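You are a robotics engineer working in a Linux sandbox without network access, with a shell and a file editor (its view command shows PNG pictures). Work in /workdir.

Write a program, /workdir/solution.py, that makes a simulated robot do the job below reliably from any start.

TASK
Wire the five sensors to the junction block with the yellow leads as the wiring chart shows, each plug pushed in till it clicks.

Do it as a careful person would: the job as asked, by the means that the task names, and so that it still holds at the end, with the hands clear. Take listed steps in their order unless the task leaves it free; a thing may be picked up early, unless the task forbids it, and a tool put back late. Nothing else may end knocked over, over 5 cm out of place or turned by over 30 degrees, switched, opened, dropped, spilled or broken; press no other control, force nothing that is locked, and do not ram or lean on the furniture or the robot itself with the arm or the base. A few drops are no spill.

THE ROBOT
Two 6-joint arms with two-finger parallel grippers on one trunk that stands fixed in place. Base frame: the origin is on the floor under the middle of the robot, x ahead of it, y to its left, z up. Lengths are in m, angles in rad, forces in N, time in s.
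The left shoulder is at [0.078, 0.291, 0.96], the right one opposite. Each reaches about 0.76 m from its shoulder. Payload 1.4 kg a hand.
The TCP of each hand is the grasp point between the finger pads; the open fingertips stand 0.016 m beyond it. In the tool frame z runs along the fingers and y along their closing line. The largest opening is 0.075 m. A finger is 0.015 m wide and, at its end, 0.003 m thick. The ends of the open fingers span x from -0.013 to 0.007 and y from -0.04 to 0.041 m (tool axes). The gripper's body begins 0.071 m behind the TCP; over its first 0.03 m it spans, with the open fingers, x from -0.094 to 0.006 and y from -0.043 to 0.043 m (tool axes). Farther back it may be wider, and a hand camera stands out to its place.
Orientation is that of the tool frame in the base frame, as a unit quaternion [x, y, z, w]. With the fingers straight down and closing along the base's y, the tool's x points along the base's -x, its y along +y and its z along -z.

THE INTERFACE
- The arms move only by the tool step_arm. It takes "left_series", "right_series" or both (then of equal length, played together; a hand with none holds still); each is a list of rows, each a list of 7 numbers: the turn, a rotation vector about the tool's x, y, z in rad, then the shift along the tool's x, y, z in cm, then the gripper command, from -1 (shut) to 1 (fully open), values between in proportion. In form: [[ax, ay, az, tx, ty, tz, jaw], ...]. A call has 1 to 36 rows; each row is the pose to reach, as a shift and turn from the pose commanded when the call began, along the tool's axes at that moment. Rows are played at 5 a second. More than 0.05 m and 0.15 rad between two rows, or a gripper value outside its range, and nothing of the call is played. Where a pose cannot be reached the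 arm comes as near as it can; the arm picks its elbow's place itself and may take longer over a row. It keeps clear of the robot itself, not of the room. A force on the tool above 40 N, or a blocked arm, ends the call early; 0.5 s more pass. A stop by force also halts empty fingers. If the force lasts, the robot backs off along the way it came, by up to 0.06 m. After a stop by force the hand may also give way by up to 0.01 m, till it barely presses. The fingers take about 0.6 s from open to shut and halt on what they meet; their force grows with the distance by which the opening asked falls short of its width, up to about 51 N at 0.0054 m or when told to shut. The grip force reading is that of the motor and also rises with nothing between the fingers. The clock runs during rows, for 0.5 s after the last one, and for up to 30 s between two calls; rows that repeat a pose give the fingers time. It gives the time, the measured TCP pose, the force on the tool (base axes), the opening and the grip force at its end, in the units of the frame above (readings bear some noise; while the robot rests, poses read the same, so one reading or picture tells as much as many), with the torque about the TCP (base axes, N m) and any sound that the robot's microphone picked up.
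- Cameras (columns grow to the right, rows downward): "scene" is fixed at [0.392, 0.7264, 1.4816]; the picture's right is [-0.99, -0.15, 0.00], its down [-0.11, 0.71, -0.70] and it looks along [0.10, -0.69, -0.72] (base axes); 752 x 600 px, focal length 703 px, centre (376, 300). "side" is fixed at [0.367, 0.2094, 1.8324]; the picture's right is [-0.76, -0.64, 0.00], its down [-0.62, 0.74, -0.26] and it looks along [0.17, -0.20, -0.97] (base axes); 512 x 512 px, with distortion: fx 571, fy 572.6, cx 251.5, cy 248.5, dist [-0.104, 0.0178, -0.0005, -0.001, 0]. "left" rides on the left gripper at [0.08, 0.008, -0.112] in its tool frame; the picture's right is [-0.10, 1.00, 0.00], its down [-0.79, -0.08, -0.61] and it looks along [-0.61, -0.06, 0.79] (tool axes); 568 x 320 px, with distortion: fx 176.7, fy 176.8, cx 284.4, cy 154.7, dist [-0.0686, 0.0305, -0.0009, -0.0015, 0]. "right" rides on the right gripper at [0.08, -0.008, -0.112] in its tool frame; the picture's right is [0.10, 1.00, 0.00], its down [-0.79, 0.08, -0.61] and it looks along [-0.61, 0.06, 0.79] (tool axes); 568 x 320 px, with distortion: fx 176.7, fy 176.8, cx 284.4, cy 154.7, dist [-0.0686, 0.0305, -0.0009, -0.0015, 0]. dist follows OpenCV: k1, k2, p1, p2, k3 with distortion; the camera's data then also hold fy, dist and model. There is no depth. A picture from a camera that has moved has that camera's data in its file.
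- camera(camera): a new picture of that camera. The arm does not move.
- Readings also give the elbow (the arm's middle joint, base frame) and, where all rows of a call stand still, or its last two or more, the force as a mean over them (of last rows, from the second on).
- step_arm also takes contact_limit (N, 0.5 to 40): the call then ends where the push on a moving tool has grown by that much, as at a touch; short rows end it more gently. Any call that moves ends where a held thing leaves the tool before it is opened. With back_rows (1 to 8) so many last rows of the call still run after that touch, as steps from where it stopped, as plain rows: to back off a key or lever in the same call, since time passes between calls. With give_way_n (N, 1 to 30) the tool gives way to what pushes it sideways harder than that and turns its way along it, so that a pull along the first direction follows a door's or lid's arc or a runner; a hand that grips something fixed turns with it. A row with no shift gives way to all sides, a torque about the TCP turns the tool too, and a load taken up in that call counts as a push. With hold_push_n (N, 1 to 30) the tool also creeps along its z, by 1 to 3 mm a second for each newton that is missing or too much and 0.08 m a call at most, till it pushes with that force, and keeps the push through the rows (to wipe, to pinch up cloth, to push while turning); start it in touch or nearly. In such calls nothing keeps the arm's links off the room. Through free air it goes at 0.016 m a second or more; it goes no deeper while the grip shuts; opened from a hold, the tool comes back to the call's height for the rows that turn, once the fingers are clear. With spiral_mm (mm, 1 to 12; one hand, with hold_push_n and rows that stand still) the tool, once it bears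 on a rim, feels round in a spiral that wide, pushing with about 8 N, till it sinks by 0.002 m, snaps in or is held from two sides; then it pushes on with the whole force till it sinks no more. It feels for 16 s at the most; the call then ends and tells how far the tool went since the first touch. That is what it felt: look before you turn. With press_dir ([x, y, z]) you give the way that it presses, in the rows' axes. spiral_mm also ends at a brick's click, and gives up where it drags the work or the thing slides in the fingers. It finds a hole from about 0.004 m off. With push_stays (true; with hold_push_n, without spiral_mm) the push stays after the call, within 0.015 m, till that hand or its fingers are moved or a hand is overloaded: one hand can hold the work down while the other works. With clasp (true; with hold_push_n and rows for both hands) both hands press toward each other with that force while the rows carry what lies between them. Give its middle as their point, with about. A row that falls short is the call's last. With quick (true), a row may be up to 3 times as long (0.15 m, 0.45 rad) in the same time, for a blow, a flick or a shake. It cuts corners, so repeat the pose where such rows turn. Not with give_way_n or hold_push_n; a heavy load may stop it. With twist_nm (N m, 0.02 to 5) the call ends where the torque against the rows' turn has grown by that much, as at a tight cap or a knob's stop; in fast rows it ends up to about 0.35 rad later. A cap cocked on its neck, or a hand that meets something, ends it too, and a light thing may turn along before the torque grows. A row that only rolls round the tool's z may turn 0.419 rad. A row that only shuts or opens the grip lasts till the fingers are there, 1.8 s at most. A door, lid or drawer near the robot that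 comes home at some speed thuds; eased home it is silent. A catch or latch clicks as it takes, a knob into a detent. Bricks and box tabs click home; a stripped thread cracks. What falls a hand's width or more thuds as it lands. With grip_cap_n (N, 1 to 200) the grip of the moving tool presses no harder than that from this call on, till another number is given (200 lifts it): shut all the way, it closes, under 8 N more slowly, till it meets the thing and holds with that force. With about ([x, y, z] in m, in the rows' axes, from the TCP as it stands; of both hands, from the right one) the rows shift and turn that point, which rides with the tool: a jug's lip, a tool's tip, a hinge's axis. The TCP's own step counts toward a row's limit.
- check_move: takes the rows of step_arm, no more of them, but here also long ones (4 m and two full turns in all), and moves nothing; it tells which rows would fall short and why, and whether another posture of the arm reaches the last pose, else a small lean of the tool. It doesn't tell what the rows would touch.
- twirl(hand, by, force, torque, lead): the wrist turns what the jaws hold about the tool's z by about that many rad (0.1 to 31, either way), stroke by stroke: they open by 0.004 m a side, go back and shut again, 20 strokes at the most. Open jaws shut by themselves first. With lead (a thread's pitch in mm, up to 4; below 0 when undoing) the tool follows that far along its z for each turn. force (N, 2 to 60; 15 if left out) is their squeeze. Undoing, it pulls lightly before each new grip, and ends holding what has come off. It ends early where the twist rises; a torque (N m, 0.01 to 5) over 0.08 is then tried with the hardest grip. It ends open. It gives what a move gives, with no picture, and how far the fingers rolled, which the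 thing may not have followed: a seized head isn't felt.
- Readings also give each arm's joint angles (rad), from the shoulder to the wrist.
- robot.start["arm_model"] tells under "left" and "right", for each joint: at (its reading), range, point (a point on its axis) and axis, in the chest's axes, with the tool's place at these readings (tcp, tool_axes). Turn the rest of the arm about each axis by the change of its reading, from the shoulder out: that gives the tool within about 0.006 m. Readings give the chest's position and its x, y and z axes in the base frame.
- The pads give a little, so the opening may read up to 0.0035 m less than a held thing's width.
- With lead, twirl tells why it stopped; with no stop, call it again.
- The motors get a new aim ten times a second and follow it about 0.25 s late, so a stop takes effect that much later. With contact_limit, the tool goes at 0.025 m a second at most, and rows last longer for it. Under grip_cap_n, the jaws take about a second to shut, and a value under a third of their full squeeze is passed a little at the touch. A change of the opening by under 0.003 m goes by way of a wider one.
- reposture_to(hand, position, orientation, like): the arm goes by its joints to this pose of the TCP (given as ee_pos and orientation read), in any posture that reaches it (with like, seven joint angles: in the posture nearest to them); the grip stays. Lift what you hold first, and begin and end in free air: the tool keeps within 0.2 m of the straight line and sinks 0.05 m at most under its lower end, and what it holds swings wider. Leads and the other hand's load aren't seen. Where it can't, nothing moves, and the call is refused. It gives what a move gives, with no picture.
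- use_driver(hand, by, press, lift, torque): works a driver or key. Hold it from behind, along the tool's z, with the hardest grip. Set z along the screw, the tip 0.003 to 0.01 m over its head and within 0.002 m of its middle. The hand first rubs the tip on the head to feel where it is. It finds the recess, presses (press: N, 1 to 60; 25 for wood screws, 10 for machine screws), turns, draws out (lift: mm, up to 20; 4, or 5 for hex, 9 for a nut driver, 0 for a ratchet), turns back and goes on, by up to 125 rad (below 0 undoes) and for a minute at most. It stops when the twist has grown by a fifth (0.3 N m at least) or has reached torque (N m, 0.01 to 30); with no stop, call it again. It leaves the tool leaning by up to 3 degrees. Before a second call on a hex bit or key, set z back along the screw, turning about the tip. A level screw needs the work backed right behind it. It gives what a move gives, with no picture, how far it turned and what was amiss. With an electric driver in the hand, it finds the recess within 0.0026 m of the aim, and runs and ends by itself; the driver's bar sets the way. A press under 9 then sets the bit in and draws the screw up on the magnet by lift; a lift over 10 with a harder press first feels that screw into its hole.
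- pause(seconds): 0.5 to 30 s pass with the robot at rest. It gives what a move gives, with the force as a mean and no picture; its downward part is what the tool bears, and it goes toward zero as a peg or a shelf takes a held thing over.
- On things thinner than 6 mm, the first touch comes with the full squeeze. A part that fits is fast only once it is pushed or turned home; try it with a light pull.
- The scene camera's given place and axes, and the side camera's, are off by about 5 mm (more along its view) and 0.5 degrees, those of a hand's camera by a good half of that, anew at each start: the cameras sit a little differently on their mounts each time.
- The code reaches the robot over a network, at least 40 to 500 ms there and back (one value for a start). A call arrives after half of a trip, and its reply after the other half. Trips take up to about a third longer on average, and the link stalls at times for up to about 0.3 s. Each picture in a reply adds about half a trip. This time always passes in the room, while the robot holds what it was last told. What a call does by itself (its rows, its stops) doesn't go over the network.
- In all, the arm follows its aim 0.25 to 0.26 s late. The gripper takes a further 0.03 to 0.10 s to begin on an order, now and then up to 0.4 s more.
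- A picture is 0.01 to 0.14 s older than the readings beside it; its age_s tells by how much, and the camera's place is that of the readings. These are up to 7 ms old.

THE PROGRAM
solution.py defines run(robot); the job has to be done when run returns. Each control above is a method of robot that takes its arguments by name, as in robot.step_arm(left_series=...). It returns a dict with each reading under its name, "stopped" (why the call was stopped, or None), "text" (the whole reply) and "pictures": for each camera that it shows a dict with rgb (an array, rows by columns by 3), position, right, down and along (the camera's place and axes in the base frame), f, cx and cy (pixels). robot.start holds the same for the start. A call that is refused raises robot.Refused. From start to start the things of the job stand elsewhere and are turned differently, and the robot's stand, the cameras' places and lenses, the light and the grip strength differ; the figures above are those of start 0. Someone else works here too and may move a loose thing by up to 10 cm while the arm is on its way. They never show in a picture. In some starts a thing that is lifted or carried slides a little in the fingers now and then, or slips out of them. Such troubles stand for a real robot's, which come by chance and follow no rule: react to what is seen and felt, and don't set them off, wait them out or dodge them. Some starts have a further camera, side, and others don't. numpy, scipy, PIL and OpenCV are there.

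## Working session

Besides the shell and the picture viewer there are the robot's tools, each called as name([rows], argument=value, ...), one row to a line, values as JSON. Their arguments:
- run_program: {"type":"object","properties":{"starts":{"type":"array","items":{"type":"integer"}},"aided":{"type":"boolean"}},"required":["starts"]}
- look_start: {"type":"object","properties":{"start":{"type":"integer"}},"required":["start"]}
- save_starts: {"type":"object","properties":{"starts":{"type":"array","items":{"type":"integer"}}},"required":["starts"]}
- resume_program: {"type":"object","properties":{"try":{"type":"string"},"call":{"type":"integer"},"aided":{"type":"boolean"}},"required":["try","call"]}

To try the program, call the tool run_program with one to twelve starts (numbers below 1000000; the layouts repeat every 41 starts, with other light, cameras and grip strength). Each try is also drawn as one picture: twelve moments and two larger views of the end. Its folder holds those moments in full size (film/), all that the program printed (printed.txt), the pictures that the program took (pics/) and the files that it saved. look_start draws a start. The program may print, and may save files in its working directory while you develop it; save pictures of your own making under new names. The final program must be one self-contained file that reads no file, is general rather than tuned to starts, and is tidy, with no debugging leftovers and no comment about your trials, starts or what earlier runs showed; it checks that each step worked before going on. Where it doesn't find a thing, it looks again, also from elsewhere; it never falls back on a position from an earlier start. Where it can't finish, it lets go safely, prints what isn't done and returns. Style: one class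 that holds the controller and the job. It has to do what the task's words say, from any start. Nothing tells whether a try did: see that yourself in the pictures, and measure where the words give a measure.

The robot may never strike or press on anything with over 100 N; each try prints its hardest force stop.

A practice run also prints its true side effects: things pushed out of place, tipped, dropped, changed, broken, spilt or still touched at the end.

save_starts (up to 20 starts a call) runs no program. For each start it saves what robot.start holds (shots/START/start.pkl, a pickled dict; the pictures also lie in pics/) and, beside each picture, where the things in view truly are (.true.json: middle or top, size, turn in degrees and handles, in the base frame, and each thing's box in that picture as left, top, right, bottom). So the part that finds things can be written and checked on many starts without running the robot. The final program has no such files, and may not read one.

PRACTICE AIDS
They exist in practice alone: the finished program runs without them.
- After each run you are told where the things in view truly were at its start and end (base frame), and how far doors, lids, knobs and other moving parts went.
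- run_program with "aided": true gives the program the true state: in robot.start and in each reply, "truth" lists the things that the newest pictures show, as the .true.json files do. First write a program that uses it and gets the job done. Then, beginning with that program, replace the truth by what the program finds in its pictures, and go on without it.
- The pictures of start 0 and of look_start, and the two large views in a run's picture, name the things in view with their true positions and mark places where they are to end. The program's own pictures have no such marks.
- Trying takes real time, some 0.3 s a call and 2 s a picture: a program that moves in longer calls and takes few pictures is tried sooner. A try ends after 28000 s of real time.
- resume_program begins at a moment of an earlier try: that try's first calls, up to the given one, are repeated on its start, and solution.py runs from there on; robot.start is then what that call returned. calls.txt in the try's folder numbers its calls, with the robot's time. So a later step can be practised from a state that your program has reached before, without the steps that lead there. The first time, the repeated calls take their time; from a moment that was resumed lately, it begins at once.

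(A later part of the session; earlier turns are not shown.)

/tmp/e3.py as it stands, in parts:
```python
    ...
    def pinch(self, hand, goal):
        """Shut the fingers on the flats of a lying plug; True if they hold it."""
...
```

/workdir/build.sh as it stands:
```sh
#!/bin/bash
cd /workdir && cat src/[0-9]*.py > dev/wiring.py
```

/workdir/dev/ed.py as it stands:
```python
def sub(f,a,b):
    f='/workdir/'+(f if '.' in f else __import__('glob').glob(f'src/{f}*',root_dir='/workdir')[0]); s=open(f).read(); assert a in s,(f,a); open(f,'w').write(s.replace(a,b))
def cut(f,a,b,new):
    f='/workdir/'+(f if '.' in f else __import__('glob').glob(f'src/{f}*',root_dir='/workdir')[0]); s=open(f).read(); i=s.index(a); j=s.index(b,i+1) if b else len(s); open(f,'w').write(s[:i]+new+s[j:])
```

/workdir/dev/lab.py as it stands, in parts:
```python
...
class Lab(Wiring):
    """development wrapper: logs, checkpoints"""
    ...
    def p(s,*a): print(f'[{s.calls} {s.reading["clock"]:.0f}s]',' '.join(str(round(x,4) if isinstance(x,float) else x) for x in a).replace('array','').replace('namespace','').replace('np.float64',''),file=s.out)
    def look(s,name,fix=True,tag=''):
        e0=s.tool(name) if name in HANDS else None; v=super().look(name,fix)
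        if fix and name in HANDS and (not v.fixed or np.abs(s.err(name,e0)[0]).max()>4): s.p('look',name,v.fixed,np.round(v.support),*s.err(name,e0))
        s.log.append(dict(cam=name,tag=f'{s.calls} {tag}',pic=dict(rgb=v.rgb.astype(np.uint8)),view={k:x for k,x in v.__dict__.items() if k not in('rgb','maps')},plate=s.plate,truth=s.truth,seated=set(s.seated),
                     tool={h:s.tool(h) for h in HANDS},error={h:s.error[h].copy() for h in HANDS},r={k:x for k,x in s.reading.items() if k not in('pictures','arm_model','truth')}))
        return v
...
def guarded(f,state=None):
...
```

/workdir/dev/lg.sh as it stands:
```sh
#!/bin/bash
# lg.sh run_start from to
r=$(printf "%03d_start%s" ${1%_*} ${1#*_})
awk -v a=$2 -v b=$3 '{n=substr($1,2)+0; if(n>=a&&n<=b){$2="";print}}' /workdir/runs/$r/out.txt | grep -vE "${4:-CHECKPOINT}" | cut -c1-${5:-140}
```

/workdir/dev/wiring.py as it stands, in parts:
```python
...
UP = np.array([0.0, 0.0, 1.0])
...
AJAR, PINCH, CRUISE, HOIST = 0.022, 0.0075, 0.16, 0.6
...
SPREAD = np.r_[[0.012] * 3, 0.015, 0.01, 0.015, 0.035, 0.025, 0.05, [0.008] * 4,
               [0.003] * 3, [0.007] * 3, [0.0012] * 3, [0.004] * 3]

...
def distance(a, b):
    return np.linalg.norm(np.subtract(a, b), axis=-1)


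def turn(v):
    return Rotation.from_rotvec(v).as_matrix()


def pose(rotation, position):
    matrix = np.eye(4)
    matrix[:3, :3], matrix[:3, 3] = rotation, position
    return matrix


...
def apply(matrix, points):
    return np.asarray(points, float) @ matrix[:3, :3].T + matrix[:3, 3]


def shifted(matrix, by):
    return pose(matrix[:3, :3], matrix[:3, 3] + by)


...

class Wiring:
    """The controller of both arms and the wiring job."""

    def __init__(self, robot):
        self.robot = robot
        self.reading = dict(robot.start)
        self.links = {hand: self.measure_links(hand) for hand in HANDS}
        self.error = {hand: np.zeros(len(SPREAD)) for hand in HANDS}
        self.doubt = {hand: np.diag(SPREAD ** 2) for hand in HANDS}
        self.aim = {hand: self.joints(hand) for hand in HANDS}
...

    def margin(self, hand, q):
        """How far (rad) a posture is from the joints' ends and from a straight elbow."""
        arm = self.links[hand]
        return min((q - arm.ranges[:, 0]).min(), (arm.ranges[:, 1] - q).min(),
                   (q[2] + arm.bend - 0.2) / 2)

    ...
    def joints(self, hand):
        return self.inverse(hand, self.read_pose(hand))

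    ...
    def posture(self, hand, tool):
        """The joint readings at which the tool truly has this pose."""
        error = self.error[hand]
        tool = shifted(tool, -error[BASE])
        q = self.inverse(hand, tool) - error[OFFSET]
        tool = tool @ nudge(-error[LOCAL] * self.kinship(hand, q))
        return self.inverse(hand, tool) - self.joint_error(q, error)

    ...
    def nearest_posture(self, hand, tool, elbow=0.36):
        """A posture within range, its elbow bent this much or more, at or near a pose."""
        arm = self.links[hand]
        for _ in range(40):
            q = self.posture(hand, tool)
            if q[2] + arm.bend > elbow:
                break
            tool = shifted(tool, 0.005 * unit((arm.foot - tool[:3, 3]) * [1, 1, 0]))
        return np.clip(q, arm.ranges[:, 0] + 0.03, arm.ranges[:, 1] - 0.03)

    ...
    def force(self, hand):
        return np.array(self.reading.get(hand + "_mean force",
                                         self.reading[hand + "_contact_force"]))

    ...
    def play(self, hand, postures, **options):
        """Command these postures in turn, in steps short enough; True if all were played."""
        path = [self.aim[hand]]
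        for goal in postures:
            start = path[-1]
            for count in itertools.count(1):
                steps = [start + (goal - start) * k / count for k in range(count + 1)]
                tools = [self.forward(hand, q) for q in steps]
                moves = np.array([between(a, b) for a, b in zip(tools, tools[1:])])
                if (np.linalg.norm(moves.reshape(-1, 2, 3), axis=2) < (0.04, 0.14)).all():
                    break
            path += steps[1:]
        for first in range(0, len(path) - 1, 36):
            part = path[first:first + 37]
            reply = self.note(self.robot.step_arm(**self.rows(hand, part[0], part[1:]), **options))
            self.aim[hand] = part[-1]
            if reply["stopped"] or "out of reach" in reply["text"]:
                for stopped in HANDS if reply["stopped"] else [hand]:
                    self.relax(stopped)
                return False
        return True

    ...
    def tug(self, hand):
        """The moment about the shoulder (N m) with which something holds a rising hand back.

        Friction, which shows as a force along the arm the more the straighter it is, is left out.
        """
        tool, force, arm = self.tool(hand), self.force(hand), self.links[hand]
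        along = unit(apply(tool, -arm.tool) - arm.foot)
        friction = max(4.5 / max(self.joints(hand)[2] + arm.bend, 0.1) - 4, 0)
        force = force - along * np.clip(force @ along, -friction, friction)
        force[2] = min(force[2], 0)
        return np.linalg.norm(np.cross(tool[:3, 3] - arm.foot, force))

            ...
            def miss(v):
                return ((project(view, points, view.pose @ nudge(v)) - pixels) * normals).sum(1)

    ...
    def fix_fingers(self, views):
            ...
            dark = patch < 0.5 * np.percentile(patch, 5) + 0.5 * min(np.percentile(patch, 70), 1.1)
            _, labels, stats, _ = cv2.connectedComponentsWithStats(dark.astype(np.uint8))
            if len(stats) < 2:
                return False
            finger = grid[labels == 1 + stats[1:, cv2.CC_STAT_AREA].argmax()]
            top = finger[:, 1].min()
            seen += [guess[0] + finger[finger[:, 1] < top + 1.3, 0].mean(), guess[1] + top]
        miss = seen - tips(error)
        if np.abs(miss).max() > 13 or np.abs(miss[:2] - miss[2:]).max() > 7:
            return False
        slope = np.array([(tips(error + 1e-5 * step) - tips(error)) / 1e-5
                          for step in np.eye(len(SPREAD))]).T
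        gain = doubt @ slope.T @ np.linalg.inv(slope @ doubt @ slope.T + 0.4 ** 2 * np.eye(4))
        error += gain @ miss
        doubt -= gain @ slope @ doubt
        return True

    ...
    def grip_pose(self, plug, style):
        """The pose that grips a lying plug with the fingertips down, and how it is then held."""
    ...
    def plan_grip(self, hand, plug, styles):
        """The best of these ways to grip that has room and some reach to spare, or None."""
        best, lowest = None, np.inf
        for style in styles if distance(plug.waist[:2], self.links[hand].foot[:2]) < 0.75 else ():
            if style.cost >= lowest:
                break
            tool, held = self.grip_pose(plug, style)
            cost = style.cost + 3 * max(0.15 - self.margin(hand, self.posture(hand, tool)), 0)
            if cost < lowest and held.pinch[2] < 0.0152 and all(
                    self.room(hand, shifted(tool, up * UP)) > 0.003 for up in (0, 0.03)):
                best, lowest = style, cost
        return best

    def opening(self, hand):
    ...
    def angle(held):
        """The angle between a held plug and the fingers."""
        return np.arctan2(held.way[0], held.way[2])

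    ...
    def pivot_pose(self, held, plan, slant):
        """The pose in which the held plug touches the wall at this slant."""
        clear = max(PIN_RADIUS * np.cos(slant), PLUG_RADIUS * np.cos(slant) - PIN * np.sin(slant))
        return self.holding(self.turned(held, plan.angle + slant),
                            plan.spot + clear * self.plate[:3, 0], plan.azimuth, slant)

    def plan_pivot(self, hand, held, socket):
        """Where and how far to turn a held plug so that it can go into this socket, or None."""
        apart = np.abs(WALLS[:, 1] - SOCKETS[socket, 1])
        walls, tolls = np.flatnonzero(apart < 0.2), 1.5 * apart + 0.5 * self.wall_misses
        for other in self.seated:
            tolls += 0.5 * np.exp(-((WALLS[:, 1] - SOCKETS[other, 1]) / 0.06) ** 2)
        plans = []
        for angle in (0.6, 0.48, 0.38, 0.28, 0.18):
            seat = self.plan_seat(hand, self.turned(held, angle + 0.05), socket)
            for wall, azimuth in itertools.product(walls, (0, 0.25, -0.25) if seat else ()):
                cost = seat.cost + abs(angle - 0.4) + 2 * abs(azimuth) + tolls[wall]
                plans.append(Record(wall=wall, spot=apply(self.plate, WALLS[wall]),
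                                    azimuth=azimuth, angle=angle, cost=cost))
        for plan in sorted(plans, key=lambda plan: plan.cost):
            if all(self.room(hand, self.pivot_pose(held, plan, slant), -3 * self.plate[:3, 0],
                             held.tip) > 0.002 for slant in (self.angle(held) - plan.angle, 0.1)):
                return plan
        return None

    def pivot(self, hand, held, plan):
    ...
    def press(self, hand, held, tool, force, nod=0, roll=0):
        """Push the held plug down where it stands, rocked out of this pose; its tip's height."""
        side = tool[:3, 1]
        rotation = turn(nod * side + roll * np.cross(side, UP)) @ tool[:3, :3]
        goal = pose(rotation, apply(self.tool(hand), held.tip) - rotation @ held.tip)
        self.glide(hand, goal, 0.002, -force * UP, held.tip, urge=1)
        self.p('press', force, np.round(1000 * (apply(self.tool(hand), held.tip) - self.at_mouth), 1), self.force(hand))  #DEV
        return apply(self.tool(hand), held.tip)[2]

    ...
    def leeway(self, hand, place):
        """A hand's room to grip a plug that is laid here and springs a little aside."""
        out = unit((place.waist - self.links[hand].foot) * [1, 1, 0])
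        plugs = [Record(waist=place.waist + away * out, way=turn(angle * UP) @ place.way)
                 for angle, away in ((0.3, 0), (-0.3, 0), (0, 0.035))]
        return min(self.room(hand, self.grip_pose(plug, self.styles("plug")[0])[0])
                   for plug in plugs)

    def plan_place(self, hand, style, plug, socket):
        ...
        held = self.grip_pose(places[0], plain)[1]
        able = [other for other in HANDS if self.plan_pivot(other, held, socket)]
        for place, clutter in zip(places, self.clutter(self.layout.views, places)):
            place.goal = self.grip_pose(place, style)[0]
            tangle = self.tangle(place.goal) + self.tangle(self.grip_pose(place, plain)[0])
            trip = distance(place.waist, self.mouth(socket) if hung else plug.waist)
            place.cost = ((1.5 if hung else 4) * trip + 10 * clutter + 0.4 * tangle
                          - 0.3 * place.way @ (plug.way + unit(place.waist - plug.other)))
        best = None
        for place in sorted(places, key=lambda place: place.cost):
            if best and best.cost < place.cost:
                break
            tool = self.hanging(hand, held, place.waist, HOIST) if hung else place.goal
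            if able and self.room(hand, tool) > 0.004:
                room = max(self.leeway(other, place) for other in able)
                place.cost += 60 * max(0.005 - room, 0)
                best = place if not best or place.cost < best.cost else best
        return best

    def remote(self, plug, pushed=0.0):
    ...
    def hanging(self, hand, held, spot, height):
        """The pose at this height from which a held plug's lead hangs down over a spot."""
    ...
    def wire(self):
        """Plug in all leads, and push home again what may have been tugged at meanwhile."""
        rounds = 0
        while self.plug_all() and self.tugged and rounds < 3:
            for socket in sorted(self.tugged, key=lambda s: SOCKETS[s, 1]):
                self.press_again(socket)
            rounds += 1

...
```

```bash
cd /workdir && cat src/35_chart.py src/40_plug.py src/45_held.py | grep -v '#DEV'; cat final.sh
```

```text
    # ------------------------------------------------------------ the wiring chart

    def cards(self, places):
        """The chart's poses for rows of x and y on the plate's axes, and its turn."""
        poses = np.tile(np.eye(4), (len(places), 1, 1))
        poses[:, :3, :3] = turn(places * UP) @ axes((-np.cos(CARD_LEAN), 0, np.sin(CARD_LEAN)),
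                                                    (0, -1, 0))
        poses[:, :3, 3] = places * [1, 1, 0] + (TABLE_Z + 4) * MM * UP
        return self.plate @ poses

    def fit_chart(self, views, place, spread, draws):
        """The place near this one where the chart's colours best match the views, and how well."""
        marks = [(SQUARE_X + d, d, 0) for d in (-10, 0, 10)] + [(x, 0, 2) for x in (-201, 170)]
        marks += [(DIGIT_X + 17 * a, 11 * b, 1) for a in (1, -1) for b in (1, -1)]
        marks = np.array([(x, y + d, kind) for x, d, kind in marks for y in ROW_Y])
        kinds, points = np.eye(3)[marks[:, 2]], marks * [MM, MM, 0]
        maps = [self.colour_maps(view.rgb) for view in views]
        maps = [blur(np.dstack([m[:YELLOW].max(0), m[YELLOW], 0.3 * m[WHITE]]), 1.5) for m in maps]

        def score(offsets):
            cards = self.cards(place + offsets)
            world = points @ cards[:, :3, :3].transpose(0, 2, 1) + cards[:, None, :3, 3]
            seen = sum(sample(m, project(view, world)) for m, view in zip(maps, views))
            return np.sqrt((seen * kinds).sum(2) / len(views)).mean(1)

        offsets, match = self.climb(score, spread, draws)
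        return place + offsets, match

    def follow_chart(self):
        """Find the chart again with the fixed cameras, in case it has moved."""
        views = [self.look(name) for name in self.cameras]
        for spread, draws in (([0.03, 0.03, 0.12], 1500), ([0.15, 0.15, 0.8], 30000)):
            place, match = self.fit_chart(views, self.chart_place, spread, draws)
            if match > 0.5:
                self.chart, self.chart_place = self.cards(place[None])[0], place
                return

    def read_rows(self, view, card):
        """For each row of the chart, how well it shows each colour and each digit."""
        patch = np.stack(np.meshgrid(np.arange(-20, 21), np.arange(-22, 23), [0]), -1)[:, :, 0]
        glyphs = [blur(cv2.polylines(np.zeros((35, 27), np.float32), [np.add(digit, (13, 17))],
                                     False, 1, 5), 1.5) for digit in DIGITS]
        palette = np.log(np.array(list(COLOURS.values())[:YELLOW]) + 10)
        maps, votes = self.colour_maps(view.rgb), np.zeros((2, len(ROW_Y), 5))
        for row, y in enumerate(ROW_Y):
            square = project(view, apply(card, (0.3 * patch + (SQUARE_X, y, 0)) * MM))
            if sample(maps[:YELLOW].max(0), square).min() > 0.2:
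                tint = np.log(sample(view.rgb, square).mean((0, 1)) + 10)
                votes[0, row] = np.exp(-(tint - palette).var(1) / 0.1)
            field = project(view, apply(card, (patch + (DIGIT_X, y, 0)) * MM))
            ink = -sample(view.rgb[..., :2].mean(2), field, np.nan)
            if np.isfinite(ink).all() and sample(maps[YELLOW], field).mean() > 0.25:
                fits = np.array([cv2.matchTemplate(ink, glyph, cv2.TM_CCOEFF_NORMED).max()
                                 for glyph in glyphs])
                votes[1, row] = ramp(fits.max(), 0.7, 0.9) * np.exp(25 * (fits - fits.max()))
        return votes

    def read_chart(self, views):
        """Find the chart and read which sensor goes to which port; True if beyond doubt."""
        place, match = self.fit_chart(views, np.array([0.35, 0, 0]), [0.2, 0.3, 0.45], 30000)
        votes = np.zeros((2, len(ROW_Y), 5))
        for view in views:
            seen, _ = self.fit_chart([view], place, [0.015, 0.015, 0.04], 500)
            votes += self.read_rows(view, self.cards(seen[None])[0])
        orders = np.array(list(itertools.permutations(range(5))))
        totals = votes[:, np.arange(5), orders].sum(2)
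        if np.diff(np.sort(totals)[:, -2:]).min() < 0.6:
            return False
        self.chart = self.chart_home = self.cards(place[None])[0]
        self.chart_place = place
        for colour, port in orders[totals.argmax(1)].T.tolist():
            self.wiring.update({SENSORS[colour]: port, port: SENSORS[colour]})
        return True

    # ------------------------------------------------------ seeing plugs and leads

    def camera_in_hand(self, view):
        return view.mount @ nudge(self.error[view.name][MOUNT])

    def finger_mask(self, view):
        """1 where a view is free of its hand's fingers."""
        mask = np.ones(view.rgb.shape[:2], np.float32)
        if view.name in HANDS:
            for side in (1, -1):
                finger = project(view, (FINGER + [0, view.opening / 2, 0]) * [1, side, 1],
                                 self.camera_in_hand(view))
                cv2.fillConvexPoly(mask, cv2.convexHull(np.round(finger).astype(np.int32)), 0)
                mask[int(finger[3, 1]):, 160:-160] = 0
        return mask

    def lead_maps(self, view):
        """How black, metallic and cable-yellow each pixel is against the wood, and if it counts."""
        if not hasattr(view, "maps"):
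            rgb = view.rgb + 4
            r, g, b = np.moveaxis(rgb, 2, 0)
            wooden = (r > 1.15 * b) & (r < 2.3 * b) & (g < 0.97 * r) & (g > 0.65 * r) & (r > 60)
            wood = np.median(rgb[wooden], 0) if wooden.sum() > 500 else COLOURS["wood"]
            r, g, b = np.moveaxis(np.log(rgb / wood), 2, 0)
            cable = ramp(g - b, 0.1, 0.35) * ramp(g - r, 0, 0.07) * ramp(g, -1.6, -1.1)
            black = ramp(np.exp(g), 0.7, 0.3) * (1 - cable) * ramp(b - r, -0.15, 0.15)
            metal = ramp(b - r, 0.04, 0.25) * (1 - 0.6 * black)
            maps = np.dstack([black, metal, cable, np.ones_like(g)]).astype(np.float32)
            view.maps = blur(maps * self.finger_mask(view)[..., None], 0.5)
        return view.maps

    @staticmethod
    def plug_pattern():
        """Points in and around a plug: along, across, pixels further out; each map's weight."""
        rows = []
        for begin, end, radius, look in PLUG:
            count, weights = round((end - begin) / 2.2), np.r_[np.eye(3)[look], -0.5]
            covered = 0.3 * np.eye(4)[CABLE] * (radius > 5)
            for along, side in itertools.product(
                    begin + (np.arange(count) + 0.5) * (end - begin) / count, (1, -1)):
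                for share, out in ((0.75, 1.3), (0.25, 2.5)) if radius > 5 else ((0.35, 1.5),):
                    rows.append([along * MM, side * share * radius * MM, 0, *weights + covered])
                    rows.append([along * MM, side * radius * MM, side * out, *-weights])
        rows += [[along * MM, across * MM, 0, -0.5, -1, 0, 0.5]
                 for along in (-1.2, -3) for across in (-1, 0, 1)]
        rows = np.array(rows)
        return rows[:, :3].T, rows[:, 3:] / (0.5 * len(rows))

    def plug_score(self, view, tips, ways):
        """How well plugs with these tips, pointing these ways, match a view: 1 at best."""
        (along, across, out), weights = self.pattern
        rays = tips - view.pose[:3, 3]
        across = across + out * (rays @ view.pose[:3, 2:3]) / view.K[0, 0]
        points = (tips[:, None] - along[:, None] * ways[:, None]
                  + across[..., None] * unit(np.cross(ways, rays))[:, None])
        return (sample(self.lead_maps(view), project(view, points)) * weights).sum((1, 2))

    @staticmethod
    def climb(score, spread, draws=1500):
        """The offsets within about this spread that maximise a score, and that score."""
        random = np.random.default_rng(0)
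        tries = np.vstack([np.zeros(len(spread)), random.uniform(-1, 1, (draws, len(spread)))])
        for width in (0.15, 0.07, 0.03, 0.012, 0):
            values = score(tries * spread)
            best = tries[np.argsort(-values)[:8]]
            tries = np.vstack([best, np.repeat(best, 20, 0)
                               + width * random.normal(size=(160, len(spread)))])
        return best[0] * spread, values.max()

    def fit_plug(self, view, waist, way, reach, swing, draws=1500):
        """The lying plug that a view shows near this one."""
        def plugs(offsets):
            return waist + offsets * [1, 1, 0], turn(offsets * UP) @ way

        def score(offsets):
            waists, ways = plugs(offsets)
            return self.plug_score(view, waists + WAIST * ways, ways)

        offsets, match = self.climb(score, [reach, reach, swing], draws)
        waist, way = plugs(offsets)
        return Record(waist=waist, way=way, match=match)

    def fit_cable(self, view, waist, way, reach, swing, draws=1500):
        """The stretch of lying cable that a view shows near this one."""
        cable = self.lead_maps(view)[..., CABLE].copy()
        along = np.arange(-0.02, 0.021, 0.004)[:, None]

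        def stretches(offsets):
            return waist + offsets[..., :1] * np.cross(UP, way), turn(offsets[..., 1:] * UP) @ way

        def score(offsets):
            waists, ways = stretches(offsets)
            middle, left, right = (
                sample(cable, project(view, (waists + out * np.cross(UP, ways))[:, None]
                                      + along * ways[:, None])) for out in (0, 0.005, -0.005))
            return (middle - (left + right) / 2).mean(1) - 6 * np.abs(offsets[:, 0])

        offsets, match = self.climb(score, [2.5 * reach, min(swing, 0.5)], draws)
        waist, way = stretches(offsets)
        return Record(waist=waist, way=way, match=match)

    def find_plugs(self, view):
        """All that looks like a plug lying on the table or the plate."""
        cell = 0.002
        grid = np.stack(np.meshgrid(np.arange(-0.14, 0.42, cell), np.arange(-0.56, 0.58, cell),
                                    [TABLE_Z * MM + PLUG_RADIUS], indexing="ij"), -1)[:, :, 0]
        flat = sample(self.lead_maps(view), project(view, apply(self.plate, grid)))
        black = flat[..., BLACK]
        spots = blur(black - cv2.morphologyEx(black, cv2.MORPH_OPEN, np.ones((17, 17))), 2)
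        near_cable = cv2.dilate(blur(flat[..., CABLE], 1), np.ones((41, 41))) > 0.15
        peaks = (spots == cv2.dilate(spots, np.ones((5, 5)))) & (spots > 0.25) & near_cable
        eye, plugs = self.on_plate(view.pose[:3, 3]), []
        for place in grid[peaks][np.argsort(-spots[peaks])]:
            ray = place + np.arange(0, 0.08, 0.003)[:, None] * (eye - place) / (eye - place)[2]
            if gap(ray, self.obstacles()).min() > 0.001 and len(plugs) < 40:
                ray = apply(self.plate, ray)
                waist = ray[2 if self.ground(ray[2]) > self.table else 0]
                plugs.append(self.fit_plug(view, waist, self.plate[:3, 1], 0.007, np.pi, 700))
        return plugs

    def trace(self, view, plugs):
        """Follow the yellow line from each plug's tail.

        Gives the cost of the best lead-long line between each two plugs, and each plug's own line.
        """
        step, bends = 0.008, np.linspace(-0.45, 0.45, 11)
        _, _, cable, valid = np.moveaxis(self.lead_maps(view), 2, 0)
        cable = cable - cv2.morphologyEx(cable, cv2.MORPH_OPEN, np.ones((15, 15)))
        toll = valid - cable + 0.35 * (1 - valid)
        tails = np.array([plug.waist - (TAIL - WAIST) * plug.way for plug in plugs])[:, :2]
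        headings = np.array([np.arctan2(plug.way[1], plug.way[0]) for plug in plugs])
        costs, lines = np.full((len(plugs),) * 2, float(LEAD / step)), []
        for index, tail in enumerate(tails):
            paths, heading, cost = tail[None, None], headings[[index]] + np.pi, np.zeros(1)
            for count in range(1, round(LEAD / step) + 3):
                heading = (heading[:, None] + bends).ravel()
                cost = (cost[:, None] + 4 * bends ** 2).ravel()
                at = (np.repeat(paths[:, -1], len(bends), 0)
                      + step * np.c_[np.cos(heading), np.sin(heading)])
                points = np.c_[at, np.full(len(at), self.table + 0.002 + 0.004 / count)]
                cost = cost + sample(toll, project(view, points[None]), 0.35)[0]
                order = np.argsort(cost)
                cells = np.round(np.c_[at / 0.002, heading / 0.2][order]) @ [1, 2e3, 4e6]
                keep = order[np.sort(np.unique(cells, return_index=True)[1])[:400]]
                at, heading, cost = at[keep], heading[keep], cost[keep]
                paths = np.hstack([paths[keep // len(bends)], at[:, None]])
                arrival = (cost[:, None] + ((at[:, None] - tails) ** 2).sum(2) / 0.005 ** 2
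                           + 4 * (1 - np.cos(heading[:, None] - headings))
                           + ((count * step - LEAD) / 0.008) ** 2)
                costs[index] = np.minimum(costs[index], arrival.min(0))
                if count == 28:
                    lines.append(Record(cost=cost[0], points=np.c_[
                        paths[0], np.full(count + 1, self.table + CABLE_RADIUS)]))
        return np.minimum(costs, costs.T), lines

    @staticmethod
    def plug_edges():
        """Points on a plug's edges: along, facing, across, normal ahead and across, three weights.

        The weights count a step from black to lighter, a step of any kind and a step to yellow.
        """
        rows = [(along, radius * np.cos(angle), radius * np.sin(angle), ahead, 0, *weights)
                for along, radius, angles, ahead, weights in (
                    (0.3, 0.5, (-1.6, 1.6), 1, (0, 5, 0)),
                    (10, 6.3, (-1, -0.8, -0.6, 0.6, 0.8, 1), 1, (0, 3, 0)),
                    (19, 5.8, np.linspace(-0.8, 0.8, 7), 1, (10, 0, 0)),
                    (50.8, 1.9, (-0.4, 0, 0.4), -1, (0, 0, 3))) for angle in angles]
        rows += [(along, 0, side * radius, -taper, side, *weights) for side in (1, -1)
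                 for along, radius, taper, weights in (
                     *((s, 6.3, 0, (0, 2, 0)) for s in range(11, 19, 2)),
                     *((s, 5.8, 0, (3, 0, 0)) for s in range(20, 28, 2)),
                     *((41 + s, 5 - 0.55 * s, 0.4, (3, 0, 0)) for s in range(3)),
                     *((45 + s, 3.2 - 0.12 * s, 0.1, (2, 0, 0)) for s in (0, 2, 4)))]
        return np.array(rows).T * np.array([MM] * 5 + [0.005] * 3)[:, None]

    def held_score(self, view, tips, ways):
        """How well the edges of plugs, given in the tool's frame, match a hand's view."""
        along, facing, across, ahead, outward, *weights = self.plug_edges()[:, :, None]
        eye = self.camera_in_hand(view)
        tips, ways = tips[:, None], ways[:, None]
        rays = unit(tips - along * ways - eye[:3, 3])
        sides = unit(np.cross(ways, rays))
        points = tips - along * ways + facing * np.cross(ways, sides) + across * sides
        normals = 1.1 * (ahead * np.cross(rays, sides) + outward * sides)
        rgb = view.rgb / np.percentile(view.rgb[..., 1], 75)
        image = np.dstack([np.tanh(rgb), np.log(rgb + 0.1) @ [1, 1, -1]]).astype(np.float32)
        step = (sample(image, project(view, points + normals, eye))
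                - sample(image, project(view, points - normals, eye)))
        steps = step[..., :3].mean(2), np.abs(step[..., :3]).mean(2), step[..., 3]
        return sum(kind @ weight[:, 0] for kind, weight in zip(steps, weights))

    def surface(self, view, point, normal):
        """A surface of the plate in the frame of a tool that bears on it; None if unseen."""
        found = self.register(view, np.diag([0.003] * 3 + [0.012] * 3) ** 2)
        if not found:
            return None
        frame = self.camera_in_hand(view) @ np.linalg.inv(view.pose @ nudge(found[0]))
        return Record(point=apply(frame, point), normal=frame[:3, :3] @ normal)

    def see_held(self, views, held, wall=None):
        """How the plug lies in the fingers, by views of it.

        Its distance from the camera follows from a wall that it touched, else from the pinch.
        """
        def plugs(offsets):
            ways = turn(offsets[:, 3:] * [0, 1, 0]) @ held.way
            tips = held.pinch + ways * (np.linalg.norm(held.tip - held.pinch) + offsets[:, 2:3])
            if wall:
                clear = np.minimum(*((tips - along * ways - wall.point) @ wall.normal
                                     for along in (PIN, 0.024)))
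                tips = tips + np.outer(PLUG_RADIUS - clear, wall.normal)
            return tips + offsets[:, :3] * [1, 1, 0], ways

        def score(offsets):
            misfit = (np.log1p((offsets[:, 1:] / [0.003, 0.003, 0.1]) ** 2).sum(1)
                      + (offsets[:, 0] / 0.0004) ** 2)
            return (np.mean([self.held_score(view, *plugs(offsets)) for view in views], 0)
                    - 0.01 * misfit)

        offsets, match = self.climb(score, [0.0006, 0.0025, 0.007, 0.4], 4000)
        (tip,), (way,) = plugs(offsets[None])
        return Record(pinch=tip + way * (way @ (held.pinch - tip)), tip=tip, way=way, match=match)

    def veiled(self, view, held):
        """Whether a cable passes before a held plug's collar, which makes the plug look shorter."""
        face = held.tip + np.cross([0, 0.0053, 0], held.way)
        collar = [face - along * held.way + [0, across, 0]
                  for along in (0.015, 0.0165) for across in (-0.003, 0, 0.003)]
        colour = sample(view.rgb, project(view, [collar], self.camera_in_hand(view))).mean((0, 1))
        return colour @ [0.5, 0.5, -1] > 0.3 * np.percentile(view.rgb[..., 1], 75)

    def see_slip(self, views, held):
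        """How an upright plug lies in the fingers now that it may have slid; None if unseen."""
        seen = self.see_held(views, held)
        slip = distance(seen.tip, held.tip)
        if seen.match < 0.14:
            return None
        if slip < 0.003 or (seen.tip[0] < held.tip[0] and any(self.veiled(v, seen) for v in views)):
            return held
        # Seen with no wall to go by, a plug seems a little farther out than it is.
        pinch, tip, way = np.average([[p.pinch, p.tip, p.way] for p in (held, seen)], 0,
                                     [0.0013, slip - 0.0013])
        return Record(pinch=pinch, tip=tip, way=unit(way))
#!/bin/bash
# the self-contained program
cd /workdir && cat src/[0-9]*.py | grep -v -E '#DEV$|view.support = ' > final.py
python -m pyflakes final.py 2>/dev/null; awk 'length>100{print FILENAME": "FNR" too long"}' final.py; grep -n -E 'self\.(p|report|err)\(|truth|at_mouth' final.py; python -c "import final"; wc -l final.py
```

```bash
cd /workdir && python - <<'EOF'
import sys; sys.path.insert(0,'dev')
from ed import *
sub('30','''        if np.abs(miss).max() > 13 or np.abs(miss[:2] - miss[2:]).max() > 7:''','''        if np.abs(miss).max() > 13.5 or abs(miss[1] - miss[3]) > 7:''')
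sub('00','''               [0.003] * 3, [0.007] * 3, [0.0012] * 3, [0.004] * 3]''','''               0.003, 0.003, 0.004, [0.007] * 3, [0.0012] * 3, [0.004] * 3]''')
sub('20','''            if reply["stopped"] or "out of reach" in reply["text"]:
''','''            if reply["stopped"] or "out of reach" in reply["text"]:
                self.p('STOP q', self.joints(hand), 'elbow', self.joints(hand)[2] + self.links[hand].bend, 'from', part[0] - self.joints(hand), 'to', part[-1] - self.joints(hand), len(part) - 1, self.force(hand))  #DEV
''')
EOF
./build.sh; cp solution.py sol_059.py; cat > solution.py <<'EOF'
import sys; sys.path.insert(0,'/workdir/dev')
from lab import *
def job(w):
    old=w.play
    def play(hand,postures,**kw):
        r=old(hand,postures,**kw)
        w.p('   q',w.joints(hand),'el',w.joints(hand)[2]+w.links[hand].bend,'lead',w.aim[hand]-w.joints(hand),w.force(hand))
        if not r: [w.look(c) for c in w.cameras]; w.look(hand,False)
        return r
    w.play=play
    w.cap=w.calls+5; w.wire()
run=guarded(job,'/workdir/runs/059_start105/state_27.pkl')
EOF
ls runs/059_start105/state_[0-9][0-9].pkl runs/059_start106/state_[0-9][0-9].pkl; sed -n 20,32p runs/059_start105/calls.txt
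```

```text
runs/059_start105/state_26.pkl
runs/059_start105/state_27.pkl
runs/059_start105/state_77.pkl
runs/059_start106/state_26.pkl
runs/059_start106/state_37.pkl
20 47.6 s step_arm
21 47.6 s camera
22 51.7 s step_arm
23 51.8 s camera
24 55.6 s step_arm
25 55.7 s camera
26 63.2 s step_arm
27 66.2 s camera
28 67.8 s camera
29 77.3 s step_arm
30 78.3 s step_arm
31 78.4 s camera
32 80.4 s step_arm
```

resume_program(try="059_start105", call=27)

```text
start 105: the program ran to its end; ended at 66 s after 0 calls; force stops 0; side effects: none; picture: runs/060_start105/film.png
truly, at the start (base frame, m): sensor lead middle [0.545, 0.109, 0.743]; sensor plug middle [0.568, 0.385, 0.747], turned -4.0 degrees; sensor plug middle [0.522, -0.168, 0.747], turned -4.0 degrees; sensor lead middle [0.619, -0.022, 0.747]; sensor plug middle [0.582, 0.252, 0.747], turned 10.0 degrees; sensor plug middle [0.626, -0.3, 0.747], turned -177.0 degrees; sensor lead middle [0.661, 0.122, 0.743]; sensor plug middle [0.686, 0.398, 0.747], turned -1.0 degrees; sensor plug middle [0.636, -0.154, 0.747], turned -2.0 degrees; sensor lead middle [0.597, 0.073, 0.743]; sensor plug middle [0.611, 0.347, 0.747], turned 6.0 degrees; sensor plug middle [0.57, -0.201, 0.747], turned -7.0 degrees; sensor lead middle [0.74, -0.061, 0.743]; sensor plug middle [0.711, 0.214, 0.747], turned 7.0 degrees; sensor plug middle [0.77, -0.337, 0.747], turned 7.0 degrees; foot bush middle [0.447, -0.508, 0.755], turned 180.0 degrees
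truly, at the end (base frame, m): sensor lead middle [0.545, 0.109, 0.743]; sensor plug middle [0.568, 0.385, 0.747], turned -4.0 degrees; sensor plug middle [0.522, -0.168, 0.747], turned -4.0 degrees; sensor lead middle [0.619, -0.022, 0.747]; sensor plug middle [0.582, 0.252, 0.747], turned 10.0 degrees; sensor plug middle [0.626, -0.3, 0.747], turned -177.0 degrees; sensor lead middle [0.661, 0.122, 0.743]; sensor plug middle [0.686, 0.398, 0.747], turned -1.0 degrees; sensor plug middle [0.636, -0.154, 0.747], turned -2.0 degrees; sensor lead middle [0.597, 0.073, 0.743]; sensor plug middle [0.611, 0.347, 0.747], turned 6.0 degrees; sensor plug middle [0.57, -0.201, 0.747], turned -7.0 degrees; sensor lead middle [0.74, -0.061, 0.743]; sensor plug middle [0.711, 0.214, 0.747], turned 7.0 degrees; sensor plug middle [0.77, -0.337, 0.747], turned 7.0 degrees
Traceback (most recent call last):
  File "/workdir/dev/lab.py", line 101, in run
    try: f(w)
         ~^^^
  File "solution.py", line 11, in job
    w.cap=w.calls+5; w.wire()
                     ~~~~~~^^
  File "/workdir/dev/wiring.py", line 2289, in wire
    while self.plug_all() and self.tugged and rounds < 3:
          ~~~~~~~~~~~~~^^
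  File "/workdir/dev/wiring.py", line 2276, in plug_all
    views = self.inspect()
  File "/workdir/dev/lab.py", line 42, in inspect
    s.checkpoint()
    ~~~~~~~~~~~~^^
  File "/workdir/dev/lab.py", line 75, in checkpoint
    pickle.dump({k:({a:b for a,b in v.items() if a!='pictures'} if k=='reading' else Record(**{**vars(v),'views':[]}) if k=='layout' and v else v) for k,v in s.__dict__.items() if k not in('out','log','robot')},open(f'state_{s.calls}.pkl','wb')); s.p('CHECKPOINT',name)
    ~~~~~~~~~~~^^^^^^^^^^^^^^^^^^^^^^^^^^^^^^^^^^^^^^^^^^^^^^^^^^^^^^^^^^^^^^^^^^^^^^^^^^^^^^^^^^^^^^^^^^^^^^^^^^^^^^^^^^^^^^^^^^^^^^^^^^^^^^^^^^^^^^^^^^^^^^^^^^^^^^^^^^^^^^^^^^^^^^^^^^^^^^^^^^^^^^^^^^^^^^^^^^^^^^^^^^^^^^^^^^^^^^^^^^^^^^^^^^^^^^
AttributeError: Can't get local object 'job.<locals>.play'
```

```bash
cd /workdir && dev/lg.sh 60_105 41 80 xxx 230
```

```text
(no output)
```

```bash
cd /workdir && cat > solution.py <<'EOF'
import sys; sys.path.insert(0,'/workdir/dev')
from lab import *
old=Lab.play
def play(w,hand,postures,**kw):
    r=old(w,hand,postures,**kw)
    w.p('   q',w.joints(hand),'el',w.joints(hand)[2]+w.links[hand].bend,'lead',w.aim[hand]-w.joints(hand),w.force(hand))
    if not r: [w.look(c) for c in w.cameras]; w.look(hand,False)
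    return r
Lab.play=play
def job(w):
    w.cap=w.calls+5; w.wire()
run=guarded(job,'/workdir/runs/059_start105/state_27.pkl')
EOF
```

```text
(no output)
```

resume_program(try="059_start105", call=27)

```text
start 105: the program ran to its end; ended at 145 s after 55 calls; force stops 1, the hardest at 40 N; side effects: none; picture: runs/061_start105/film.png
truly, at the start (base frame, m): sensor lead middle [0.545, 0.109, 0.743]; sensor plug middle [0.568, 0.385, 0.747], turned -4.0 degrees; sensor plug middle [0.522, -0.168, 0.747], turned -4.0 degrees; sensor lead middle [0.619, -0.022, 0.747]; sensor plug middle [0.582, 0.252, 0.747], turned 10.0 degrees; sensor plug middle [0.626, -0.3, 0.747], turned -177.0 degrees; sensor lead middle [0.661, 0.122, 0.743]; sensor plug middle [0.686, 0.398, 0.747], turned -1.0 degrees; sensor plug middle [0.636, -0.154, 0.747], turned -2.0 degrees; sensor lead middle [0.597, 0.073, 0.743]; sensor plug middle [0.611, 0.347, 0.747], turned 6.0 degrees; sensor plug middle [0.57, -0.201, 0.747], turned -7.0 degrees; sensor lead middle [0.74, -0.061, 0.743]; sensor plug middle [0.711, 0.214, 0.747], turned 7.0 degrees; sensor plug middle [0.77, -0.337, 0.747], turned 7.0 degrees; foot bush middle [0.447, -0.508, 0.755], turned 180.0 degrees
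truly, at the end (base frame, m): sensor lead middle [0.56, 0.184, 0.793]; sensor plug middle [0.579, 0.407, 0.747], turned 174.0 degrees; sensor plug middle [0.464, 0.124, 0.785], turned -180.0 degrees; sensor lead middle [0.619, -0.022, 0.746]; sensor plug middle [0.583, 0.252, 0.747], turned 10.0 degrees; sensor plug middle [0.626, -0.3, 0.747], turned -177.0 degrees; sensor lead middle [0.661, 0.122, 0.743]; sensor plug middle [0.686, 0.398, 0.747], turned -1.0 degrees; sensor plug middle [0.636, -0.154, 0.747], turned 0.0 degrees; sensor lead middle [0.597, 0.073, 0.743]; sensor plug middle [0.611, 0.347, 0.747], turned 5.0 degrees; sensor plug middle [0.57, -0.201, 0.747], turned -7.0 degrees; sensor lead middle [0.74, -0.061, 0.743]; sensor plug middle [0.711, 0.214, 0.747], turned 7.0 degrees; sensor plug middle [0.77, -0.337, 0.747], turned 7.0 degrees
Traceback (most recent call last):
  File "/workdir/dev/lab.py", line 101, in run
    try: f(w)
         ~^^^
  File "solution.py", line 11, in job
    w.cap=w.calls+5; w.wire()
                     ~~~~~~^^
  File "/workdir/dev/wiring.py", line 2289, in wire
    while self.plug_all() and self.tugged and rounds < 3:
          ~~~~~~~~~~~~~^^
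  File "/workdir/dev/wiring.py", line 2281, in plug_all
    views = self.inspect()
  File "/workdir/dev/lab.py", line 43, in inspect
    if s.calls>getattr(s,'cap',1700): raise TimeoutError('call cap')
                                      ^^^^^^^^^^^^^^^^^^^^^^^^^^^^^^
TimeoutError: call cap
```

```bash
cd /workdir && dev/lg.sh 61_105 41 80 xxx 230
```

```text
[41  q [ 0.6282 0.9893 -0.9191 1.4177 -0.1722 -0.7947] el 0.4115 lead [ 0.0041 -0.0007 0.0055 0.0882 0.0128 0.003 ] [2.6 2. 0.1]
[42  q [ 0.8316 1.2127 -0.9039 0.7385 -0.4061 0.7805] el 0.4267 lead [ 0.0003 0.014 0.0065 -0.0155 -0.0035 0.001 ] [-2.3 -3.1 0.9]
[44  q [ 0.8366 1.3913 -1.2681 0.8418 -0.404 0.7857] el 0.0625 lead [0.0035 0.047 0.0056 0.0602 0.0081 0.0092] [-2.8 -4.1 3.3]
[45  >> step_arm stopped in row 6 (right hand): the force on the tool passed its limit at 40 N (the readings are from after the stop); the commanded pose is now the measured one
[45  STOP q [ 0.836 1.378 -1.113 0.7876 -0.4165 0.8044] elbow 0.2175 from [ 0.0041 0.0604 -0.1495 0.1144 0.0206 -0.0095] to [ 0.0042 0.0778 -0.143 0.1681 0.0225 -0.0052] 6 [ 4.9 4.7 -2.5]
[47  q [ 0.8364 1.3627 -1.1049 0.7841 -0.4155 0.8027] el 0.2256 lead [-0.0007 0.0227 -0.0352 0.0265 -0.0005 0.0021] [1.2 1.4 2.3]
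[50  q [ 0.8354 1.3585 -1.104 0.7846 -0.4155 0.8032] el 0.2266 lead [ 0.0002 0.027 -0.0362 0.0261 -0.0005 0.0016] [-3.74 -4.29 0.62]
[51  q [ 0.8437 1.3041 -1.041 0.7993 -0.4109 0.8072] el 0.2896 lead [ 0.0155 -0.016 0.0218 0.0306 0.0187 0.0029] [4.2 1.1 0.2]
[52  q [ 0.8558 1.2509 -0.9325 0.7398 -0.4175 0.8125] el 0.3981 lead [ 0.0222 -0.0108 0.0055 0.042 0.0321 0.0068] [ 6.8 4.9 -0.4]
[53  q [ 0.8631 1.2363 -0.9058 0.7437 -0.4112 0.8164] el 0.4248 lead [ 0.0228 -0.0109 0.0061 0.0573 0.0373 0.0095] [ 6.2 3.5 -0.3]
[54  q [ 0.8732 1.2337 -0.9182 0.78 -0.4136 0.8242] el 0.4124 lead [ 0.016 -0.008 0.0073 0.0294 0.0284 0.0044] [ 2.6 1.8 -0.9]
[54  pivot 2.6 [15.2 8.2 1.1 -6. ] 5.8
[55  q [ 0.8734 1.235 -0.9203 0.7805 -0.4132 0.8223] el 0.4103 lead [ 0.0158 -0.0093 0.0094 0.0289 0.028 0.0063] [ 5.31 3.16 -0.54]
[56  flat est [17.7 0.2 37.9] 34 0 tilt 1
[57  q [ 0.8657 1.2652 -0.9756 0.807 -0.4164 0.8141] el 0.355 lead [-0.0041 0.0201 -0.0244 0.0132 0.0127 -0.0053] [-5.5 -6.3 0.5]
[58  q [ 0.8584 1.2553 -1.1429 0.9468 -0.4091 0.8069] el 0.1877 lead [-0.0048 0.1323 -0.2164 0.1311 0.0076 -0.0072] [-5.9 -6.6 1.2]
[59  look right False [ 3. 120.] [ 0. 0. -0.] [-0. 0. -0.]
[59  walled est [13.7 0.5 38.9] 34 0.28 tilt 1
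[60  q [ 0.9084 1.0861 -0.7259 0.7687 -0.4171 0.8616] el 0.6047 lead [ 0.0028 -0.0339 0.0064 -0.0022 -0.0133 0.0043] [ 8.1 9.5 -0.5]
[61  look right False [ 3. 185.] [ 0. 0. -0.] [-0. 0. -0.]
[62  q [ 0.9116 1.0466 -0.6832 0.7294 -0.4335 0.8675] el 0.6474 lead [ 0.0032 -0.0201 0.0019 -0.0102 -0.0103 0.0033] [ 7.1 8.6 -1.1]
[63  q [ 0.9116 1.0463 -0.6723 0.7192 -0.4285 0.8647] el 0.6583 lead [ 0.0028 0.0203 -0.0217 -0.0031 0.0043 -0.0015] [-3.4 -4.4 -0.2]
[64  over est [13.7 0.5 38.9] 34 0.28 tilt 0
[64  again est [15.2 -0.5 39.3] 36 0.26 tilt 2
[65  q [ 0.9126 1.0684 -0.6882 0.7159 -0.4303 0.8679] el 0.6424 lead [ 0.0057 0.0161 -0.0166 -0.0022 -0.0052 0.0042] [-2.6 -4.5 -0.6]
[66  q [ 0.9161 1.069 -0.6974 0.7294 -0.4294 0.8686] el 0.6332 lead [ 0.0043 -0.0239 0.0124 -0.0043 -0.0061 0.0013] [3.4 3.6 0. ]
[67  q [ 0.9136 1.0642 -0.6803 0.7222 -0.4298 0.865 ] el 0.6503 lead [ 0.001 -0.0238 0.0095 -0.0111 -0.0067 -0.0002] [ 2.8 5.5 -1.3]
[69  q [ 0.9108 1.0554 -0.6753 0.7077 -0.4293 0.8666] el 0.6553 lead [-0.0014 -0.0176 -0.0156 0.0011 -0.0023 0.0023] [-2.7 -5.2 -1.4]
[70  q [ 0.9115 1.0592 -0.6804 0.7118 -0.4291 0.8659] el 0.6502 lead [ 0.0012 0.0086 -0.0187 0.0151 -0.0021 0.0027] [-1.1 -2.7 -0.5]
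[71  q [ 0.9123 1.058 -0.68 0.7189 -0.4283 0.8662] el 0.6506 lead [ 0.0008 0.0122 -0.0221 0.0161 -0.0027 0.0028] [-1.8 -2.8 0. ]
[73  q [ 0.9118 1.0629 -0.6737 0.7045 -0.4291 0.867 ] el 0.6569 lead [-0.0005 0.0157 0.0093 -0.0145 -0.0073 0.0008] [ 0.2 -0.7 1.2]
[74  touch est [13.7 0.5 38.9] 34 0.28 tilt 0
[75  q [ 0.9129 1.08 -0.6951 0.7337 -0.4289 0.8694] el 0.6355 lead [-0.0011 0.0314 0.0102 0.023 0.0049 -0.0058] [-3.1 -4.7 2.9]
[75  press 4 [-2.6 -1.7 -2.3] [-3.1 -4.7 2.9]
[76  q [ 0.915 1.0589 -0.6294 0.6657 -0.4304 0.8638] el 0.7012 lead [-0.0003 0.0365 0.0371 0.0773 0.0213 -0.0058] [-1. -1.3 6.6]
[76  press 9 [-2.2 -0. -6.8] [-1. -1.3 6.6]
[77  >> step_arm heard: snap
[77  q [ 0.9163 1.0854 -0.6505 0.68 -0.4262 0.8705] el 0.6801 lead [-0.0016 0.0926 0.0618 0.121 0.0365 -0.0045] [-0.5 -1.7 12.1]
[77  press 15 [ -4.7 -0.4 -15.9] [-0.5 -1.7 12.1]
[78  q [ 0.9238 1.0609 -0.5897 0.6256 -0.4327 0.8704] el 0.7409 lead [-0.0018 0.1207 0.0652 0.1577 0.0553 -0.0029] [-0.5 -2.5 16. ]
[78  press 19 [ -7.1 1.5 -17.5] [-0.5 -2.5 16. ]
[79  q [ 0.9199 1.047 -0.588 0.6202 -0.4466 0.8715] el 0.7426 lead [ 0.0021 0.0052 -0.0107 0.0152 0.0049 0.0058] [-2.8 -4. -2.6]
[80  q [ 0.9202 1.0445 -0.5921 0.6269 -0.4467 0.8718] el 0.7385 lead [ 0.0018 0.0077 -0.0066 0.0084 0.005 0.0056] [-2.81 -4.15 -0.57]
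```

```bash
cd /workdir && python - <<'EOF'
import sys; sys.path.insert(0,'dev')
from ed import *
sub('00','''class Wiring:
    """The controller''','''def cheapest(options, surcharge):
    """The option whose cost and surcharge are least together; None if none is finite."""
    best, lowest = None, np.inf
    for option in sorted(options, key=lambda option: option.cost):
        if option.cost >= lowest:
            break
        total = option.cost + surcharge(option)
        if total < lowest:
            best, lowest = option, total
    return best


class Wiring:
    """The controller''')
sub('50','''        best, lowest = None, np.inf
        for style in styles if distance(plug.waist[:2], self.links[hand].foot[:2]) < 0.75 else ():
            if style.cost >= lowest:
                break
            tool, held = self.grip_pose(plug, style)
            cost = style.cost + 3 * max(0.15 - self.margin(hand, self.posture(hand, tool)), 0)
            if cost < lowest and held.pinch[2] < 0.0152 and all(
                    self.room(hand, shifted(tool, up * UP)) > 0.003 for up in (0, 0.03)):
                best, lowest = style, cost
        return best
''','''        def surcharge(style):
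            tool, held = self.grip_pose(plug, style)
            if held.pinch[2] > 0.0152 or any(self.room(hand, shifted(tool, up * UP)) < 0.003
                                             for up in (0, 0.03)):
                return np.inf
            return 3 * max(0.15 - self.margin(hand, self.posture(hand, tool)), 0)

        near = distance(plug.waist[:2], self.links[hand].foot[:2]) < 0.75
        return cheapest(styles, surcharge) if near else None
''')
sub('50','''        for plan in sorted(plans, key=lambda plan: plan.cost):
            if all(self.room(hand, self.pivot_pose(held, plan, slant), -3 * self.plate[:3, 0],
                             held.tip) > 0.002 for slant in (self.angle(held) - plan.angle, 0.1)):
                return plan
        return None
''','''        return cheapest(plans, surcharge)
''')
sub('50','''        """Where and how far to turn a held plug so that it can go into this socket, or None."""
''','''        """Where and how far to turn a held plug so that it can go into this socket, or None."""
        def surcharge(plan):
            tools = [self.pivot_pose(held, plan, slant)
                     for slant in (self.angle(held) - plan.angle, 0.1)]
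            if any(self.room(hand, tool, -3 * self.plate[:3, 0], held.tip) < 0.002
                   for tool in tools):
                return np.inf
            return 1.5 * max(0.5 - self.elbow(hand, self.posture(hand, tools[0])), 0)

''')
sub('10','''    def margin(self, hand, q):''','''    def elbow(self, hand, q):
        """How far the elbow is bent from straight."""
        return q[2] + self.links[hand].bend

    def margin(self, hand, q):''')
sub('10','''                   (q[2] + arm.bend - 0.2) / 2)''','''                   (self.elbow(hand, q) - 0.2) / 2)''')
sub('15','''if q[2] + arm.bend > elbow:''','''if self.elbow(hand, q) > elbow:''')
sub('20','''max(self.joints(hand)[2] + arm.bend, 0.1)''','''max(self.elbow(hand, self.joints(hand)), 0.1)''')
sub('50','''        side = tool[:3, 1]
        rotation = turn(nod * side + roll * np.cross(side, UP)) @ tool[:3, :3]
        goal = pose(rotation, apply(self.tool(hand), held.tip) - rotation @ held.tip)
''','''        rock = nod * tool[:3, 1] + roll * np.cross(tool[:3, 1], UP)
        for share in (1, 0.6, 0.3, 0):
            rotation = turn(share * rock) @ tool[:3, :3]
            goal = pose(rotation, apply(self.tool(hand), held.tip) - rotation @ held.tip)
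            if self.elbow(hand, self.posture(hand, goal)) > 0.3:
                break
''')
sub('70','''        best = None
        for place in sorted(places, key=lambda place: place.cost):
            if best and best.cost < place.cost:
                break
            tool = self.hanging(hand, held, place.waist, HOIST) if hung else place.goal
            if able and self.room(hand, tool) > 0.004:
                room = max(self.leeway(other, place) for other in able)
                place.cost += 60 * max(0.005 - room, 0)
                best = place if not best or place.cost < best.cost else best
        return best
''','''
        def surcharge(place):
            tool = self.hanging(hand, held, place.waist, HOIST) if hung else place.goal
            if not able or self.room(hand, tool) < 0.004:
                return np.inf
            return 60 * max(0.005 - max(self.leeway(other, place) for other in able), 0)

        return cheapest(places, surcharge)
''')
EOF
./build.sh && ./final.sh
```

```text
2287 final.py
```

save_starts(starts=[500,501,502,503,504,505,506,507,508,509,510,511,512,513,514,515,516,517,518,519])

```text
shots/500: start.pkl, pics/000_scene.true.json, pics/000_right.true.json, pics/000_left.true.json, pics/000_side.true.json
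shots/501: start.pkl, pics/000_scene.true.json, pics/000_right.true.json, pics/000_left.true.json, pics/000_side.true.json
shots/502: start.pkl, pics/000_scene.true.json, pics/000_right.true.json, pics/000_left.true.json, pics/000_side.true.json
shots/503: start.pkl, pics/000_scene.true.json, pics/000_right.true.json, pics/000_left.true.json, pics/000_side.true.json
shots/504: start.pkl, pics/000_scene.true.json, pics/000_right.true.json, pics/000_left.true.json, pics/000_side.true.json
shots/505: start.pkl, pics/000_scene.true.json, pics/000_right.true.json, pics/000_left.true.json, pics/000_side.true.json
shots/506: start.pkl, pics/000_scene.true.json, pics/000_right.true.json, pics/000_left.true.json, pics/000_side.true.json
shots/507: start.pkl, pics/000_scene.true.json, pics/000_right.true.json, pics/000_left.true.json, pics/000_side.true.json
shots/508: start.pkl, pics/000_scene.true.json, pics/000_right.true.json, pics/000_left.true.json, pics/000_side.true.json
shots/509: start.pkl, pics/000_scene.true.json, pics/000_right.true.json, pics/000_left.true.json, pics/000_side.true.json
shots/510: start.pkl, pics/000_scene.true.json, pics/000_right.true.json, pics/000_left.true.json, pics/000_side.true.json
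shots/511: start.pkl, pics/000_scene.true.json, pics/000_right.true.json, pics/000_left.true.json, pics/000_side.true.json
shots/512: start.pkl, pics/000_scene.true.json, pics/000_right.true.json, pics/000_left.true.json, pics/000_side.true.json
shots/513: start.pkl, pics/000_scene.true.json, pics/000_right.true.json, pics/000_left.true.json, pics/000_side.true.json
shots/514: start.pkl, pics/000_scene.true.json, pics/000_right.true.json, pics/000_left.true.json, pics/000_side.true.json
shots/515: start.pkl, pics/000_scene.true.json, pics/000_right.true.json, pics/000_left.true.json, pics/000_side.true.json
shots/516: start.pkl, pics/000_scene.true.json, pics/000_right.true.json, pics/000_left.true.json, pics/000_side.true.json
shots/517: start.pkl, pics/000_scene.true.json, pics/000_right.true.json, pics/000_left.true.json, pics/000_side.true.json
shots/518: start.pkl, pics/000_scene.true.json, pics/000_right.true.json, pics/000_left.true.json, pics/000_side.true.json
shots/519: start.pkl, pics/000_scene.true.json, pics/000_right.true.json, pics/000_left.true.json, pics/000_side.true.json
```

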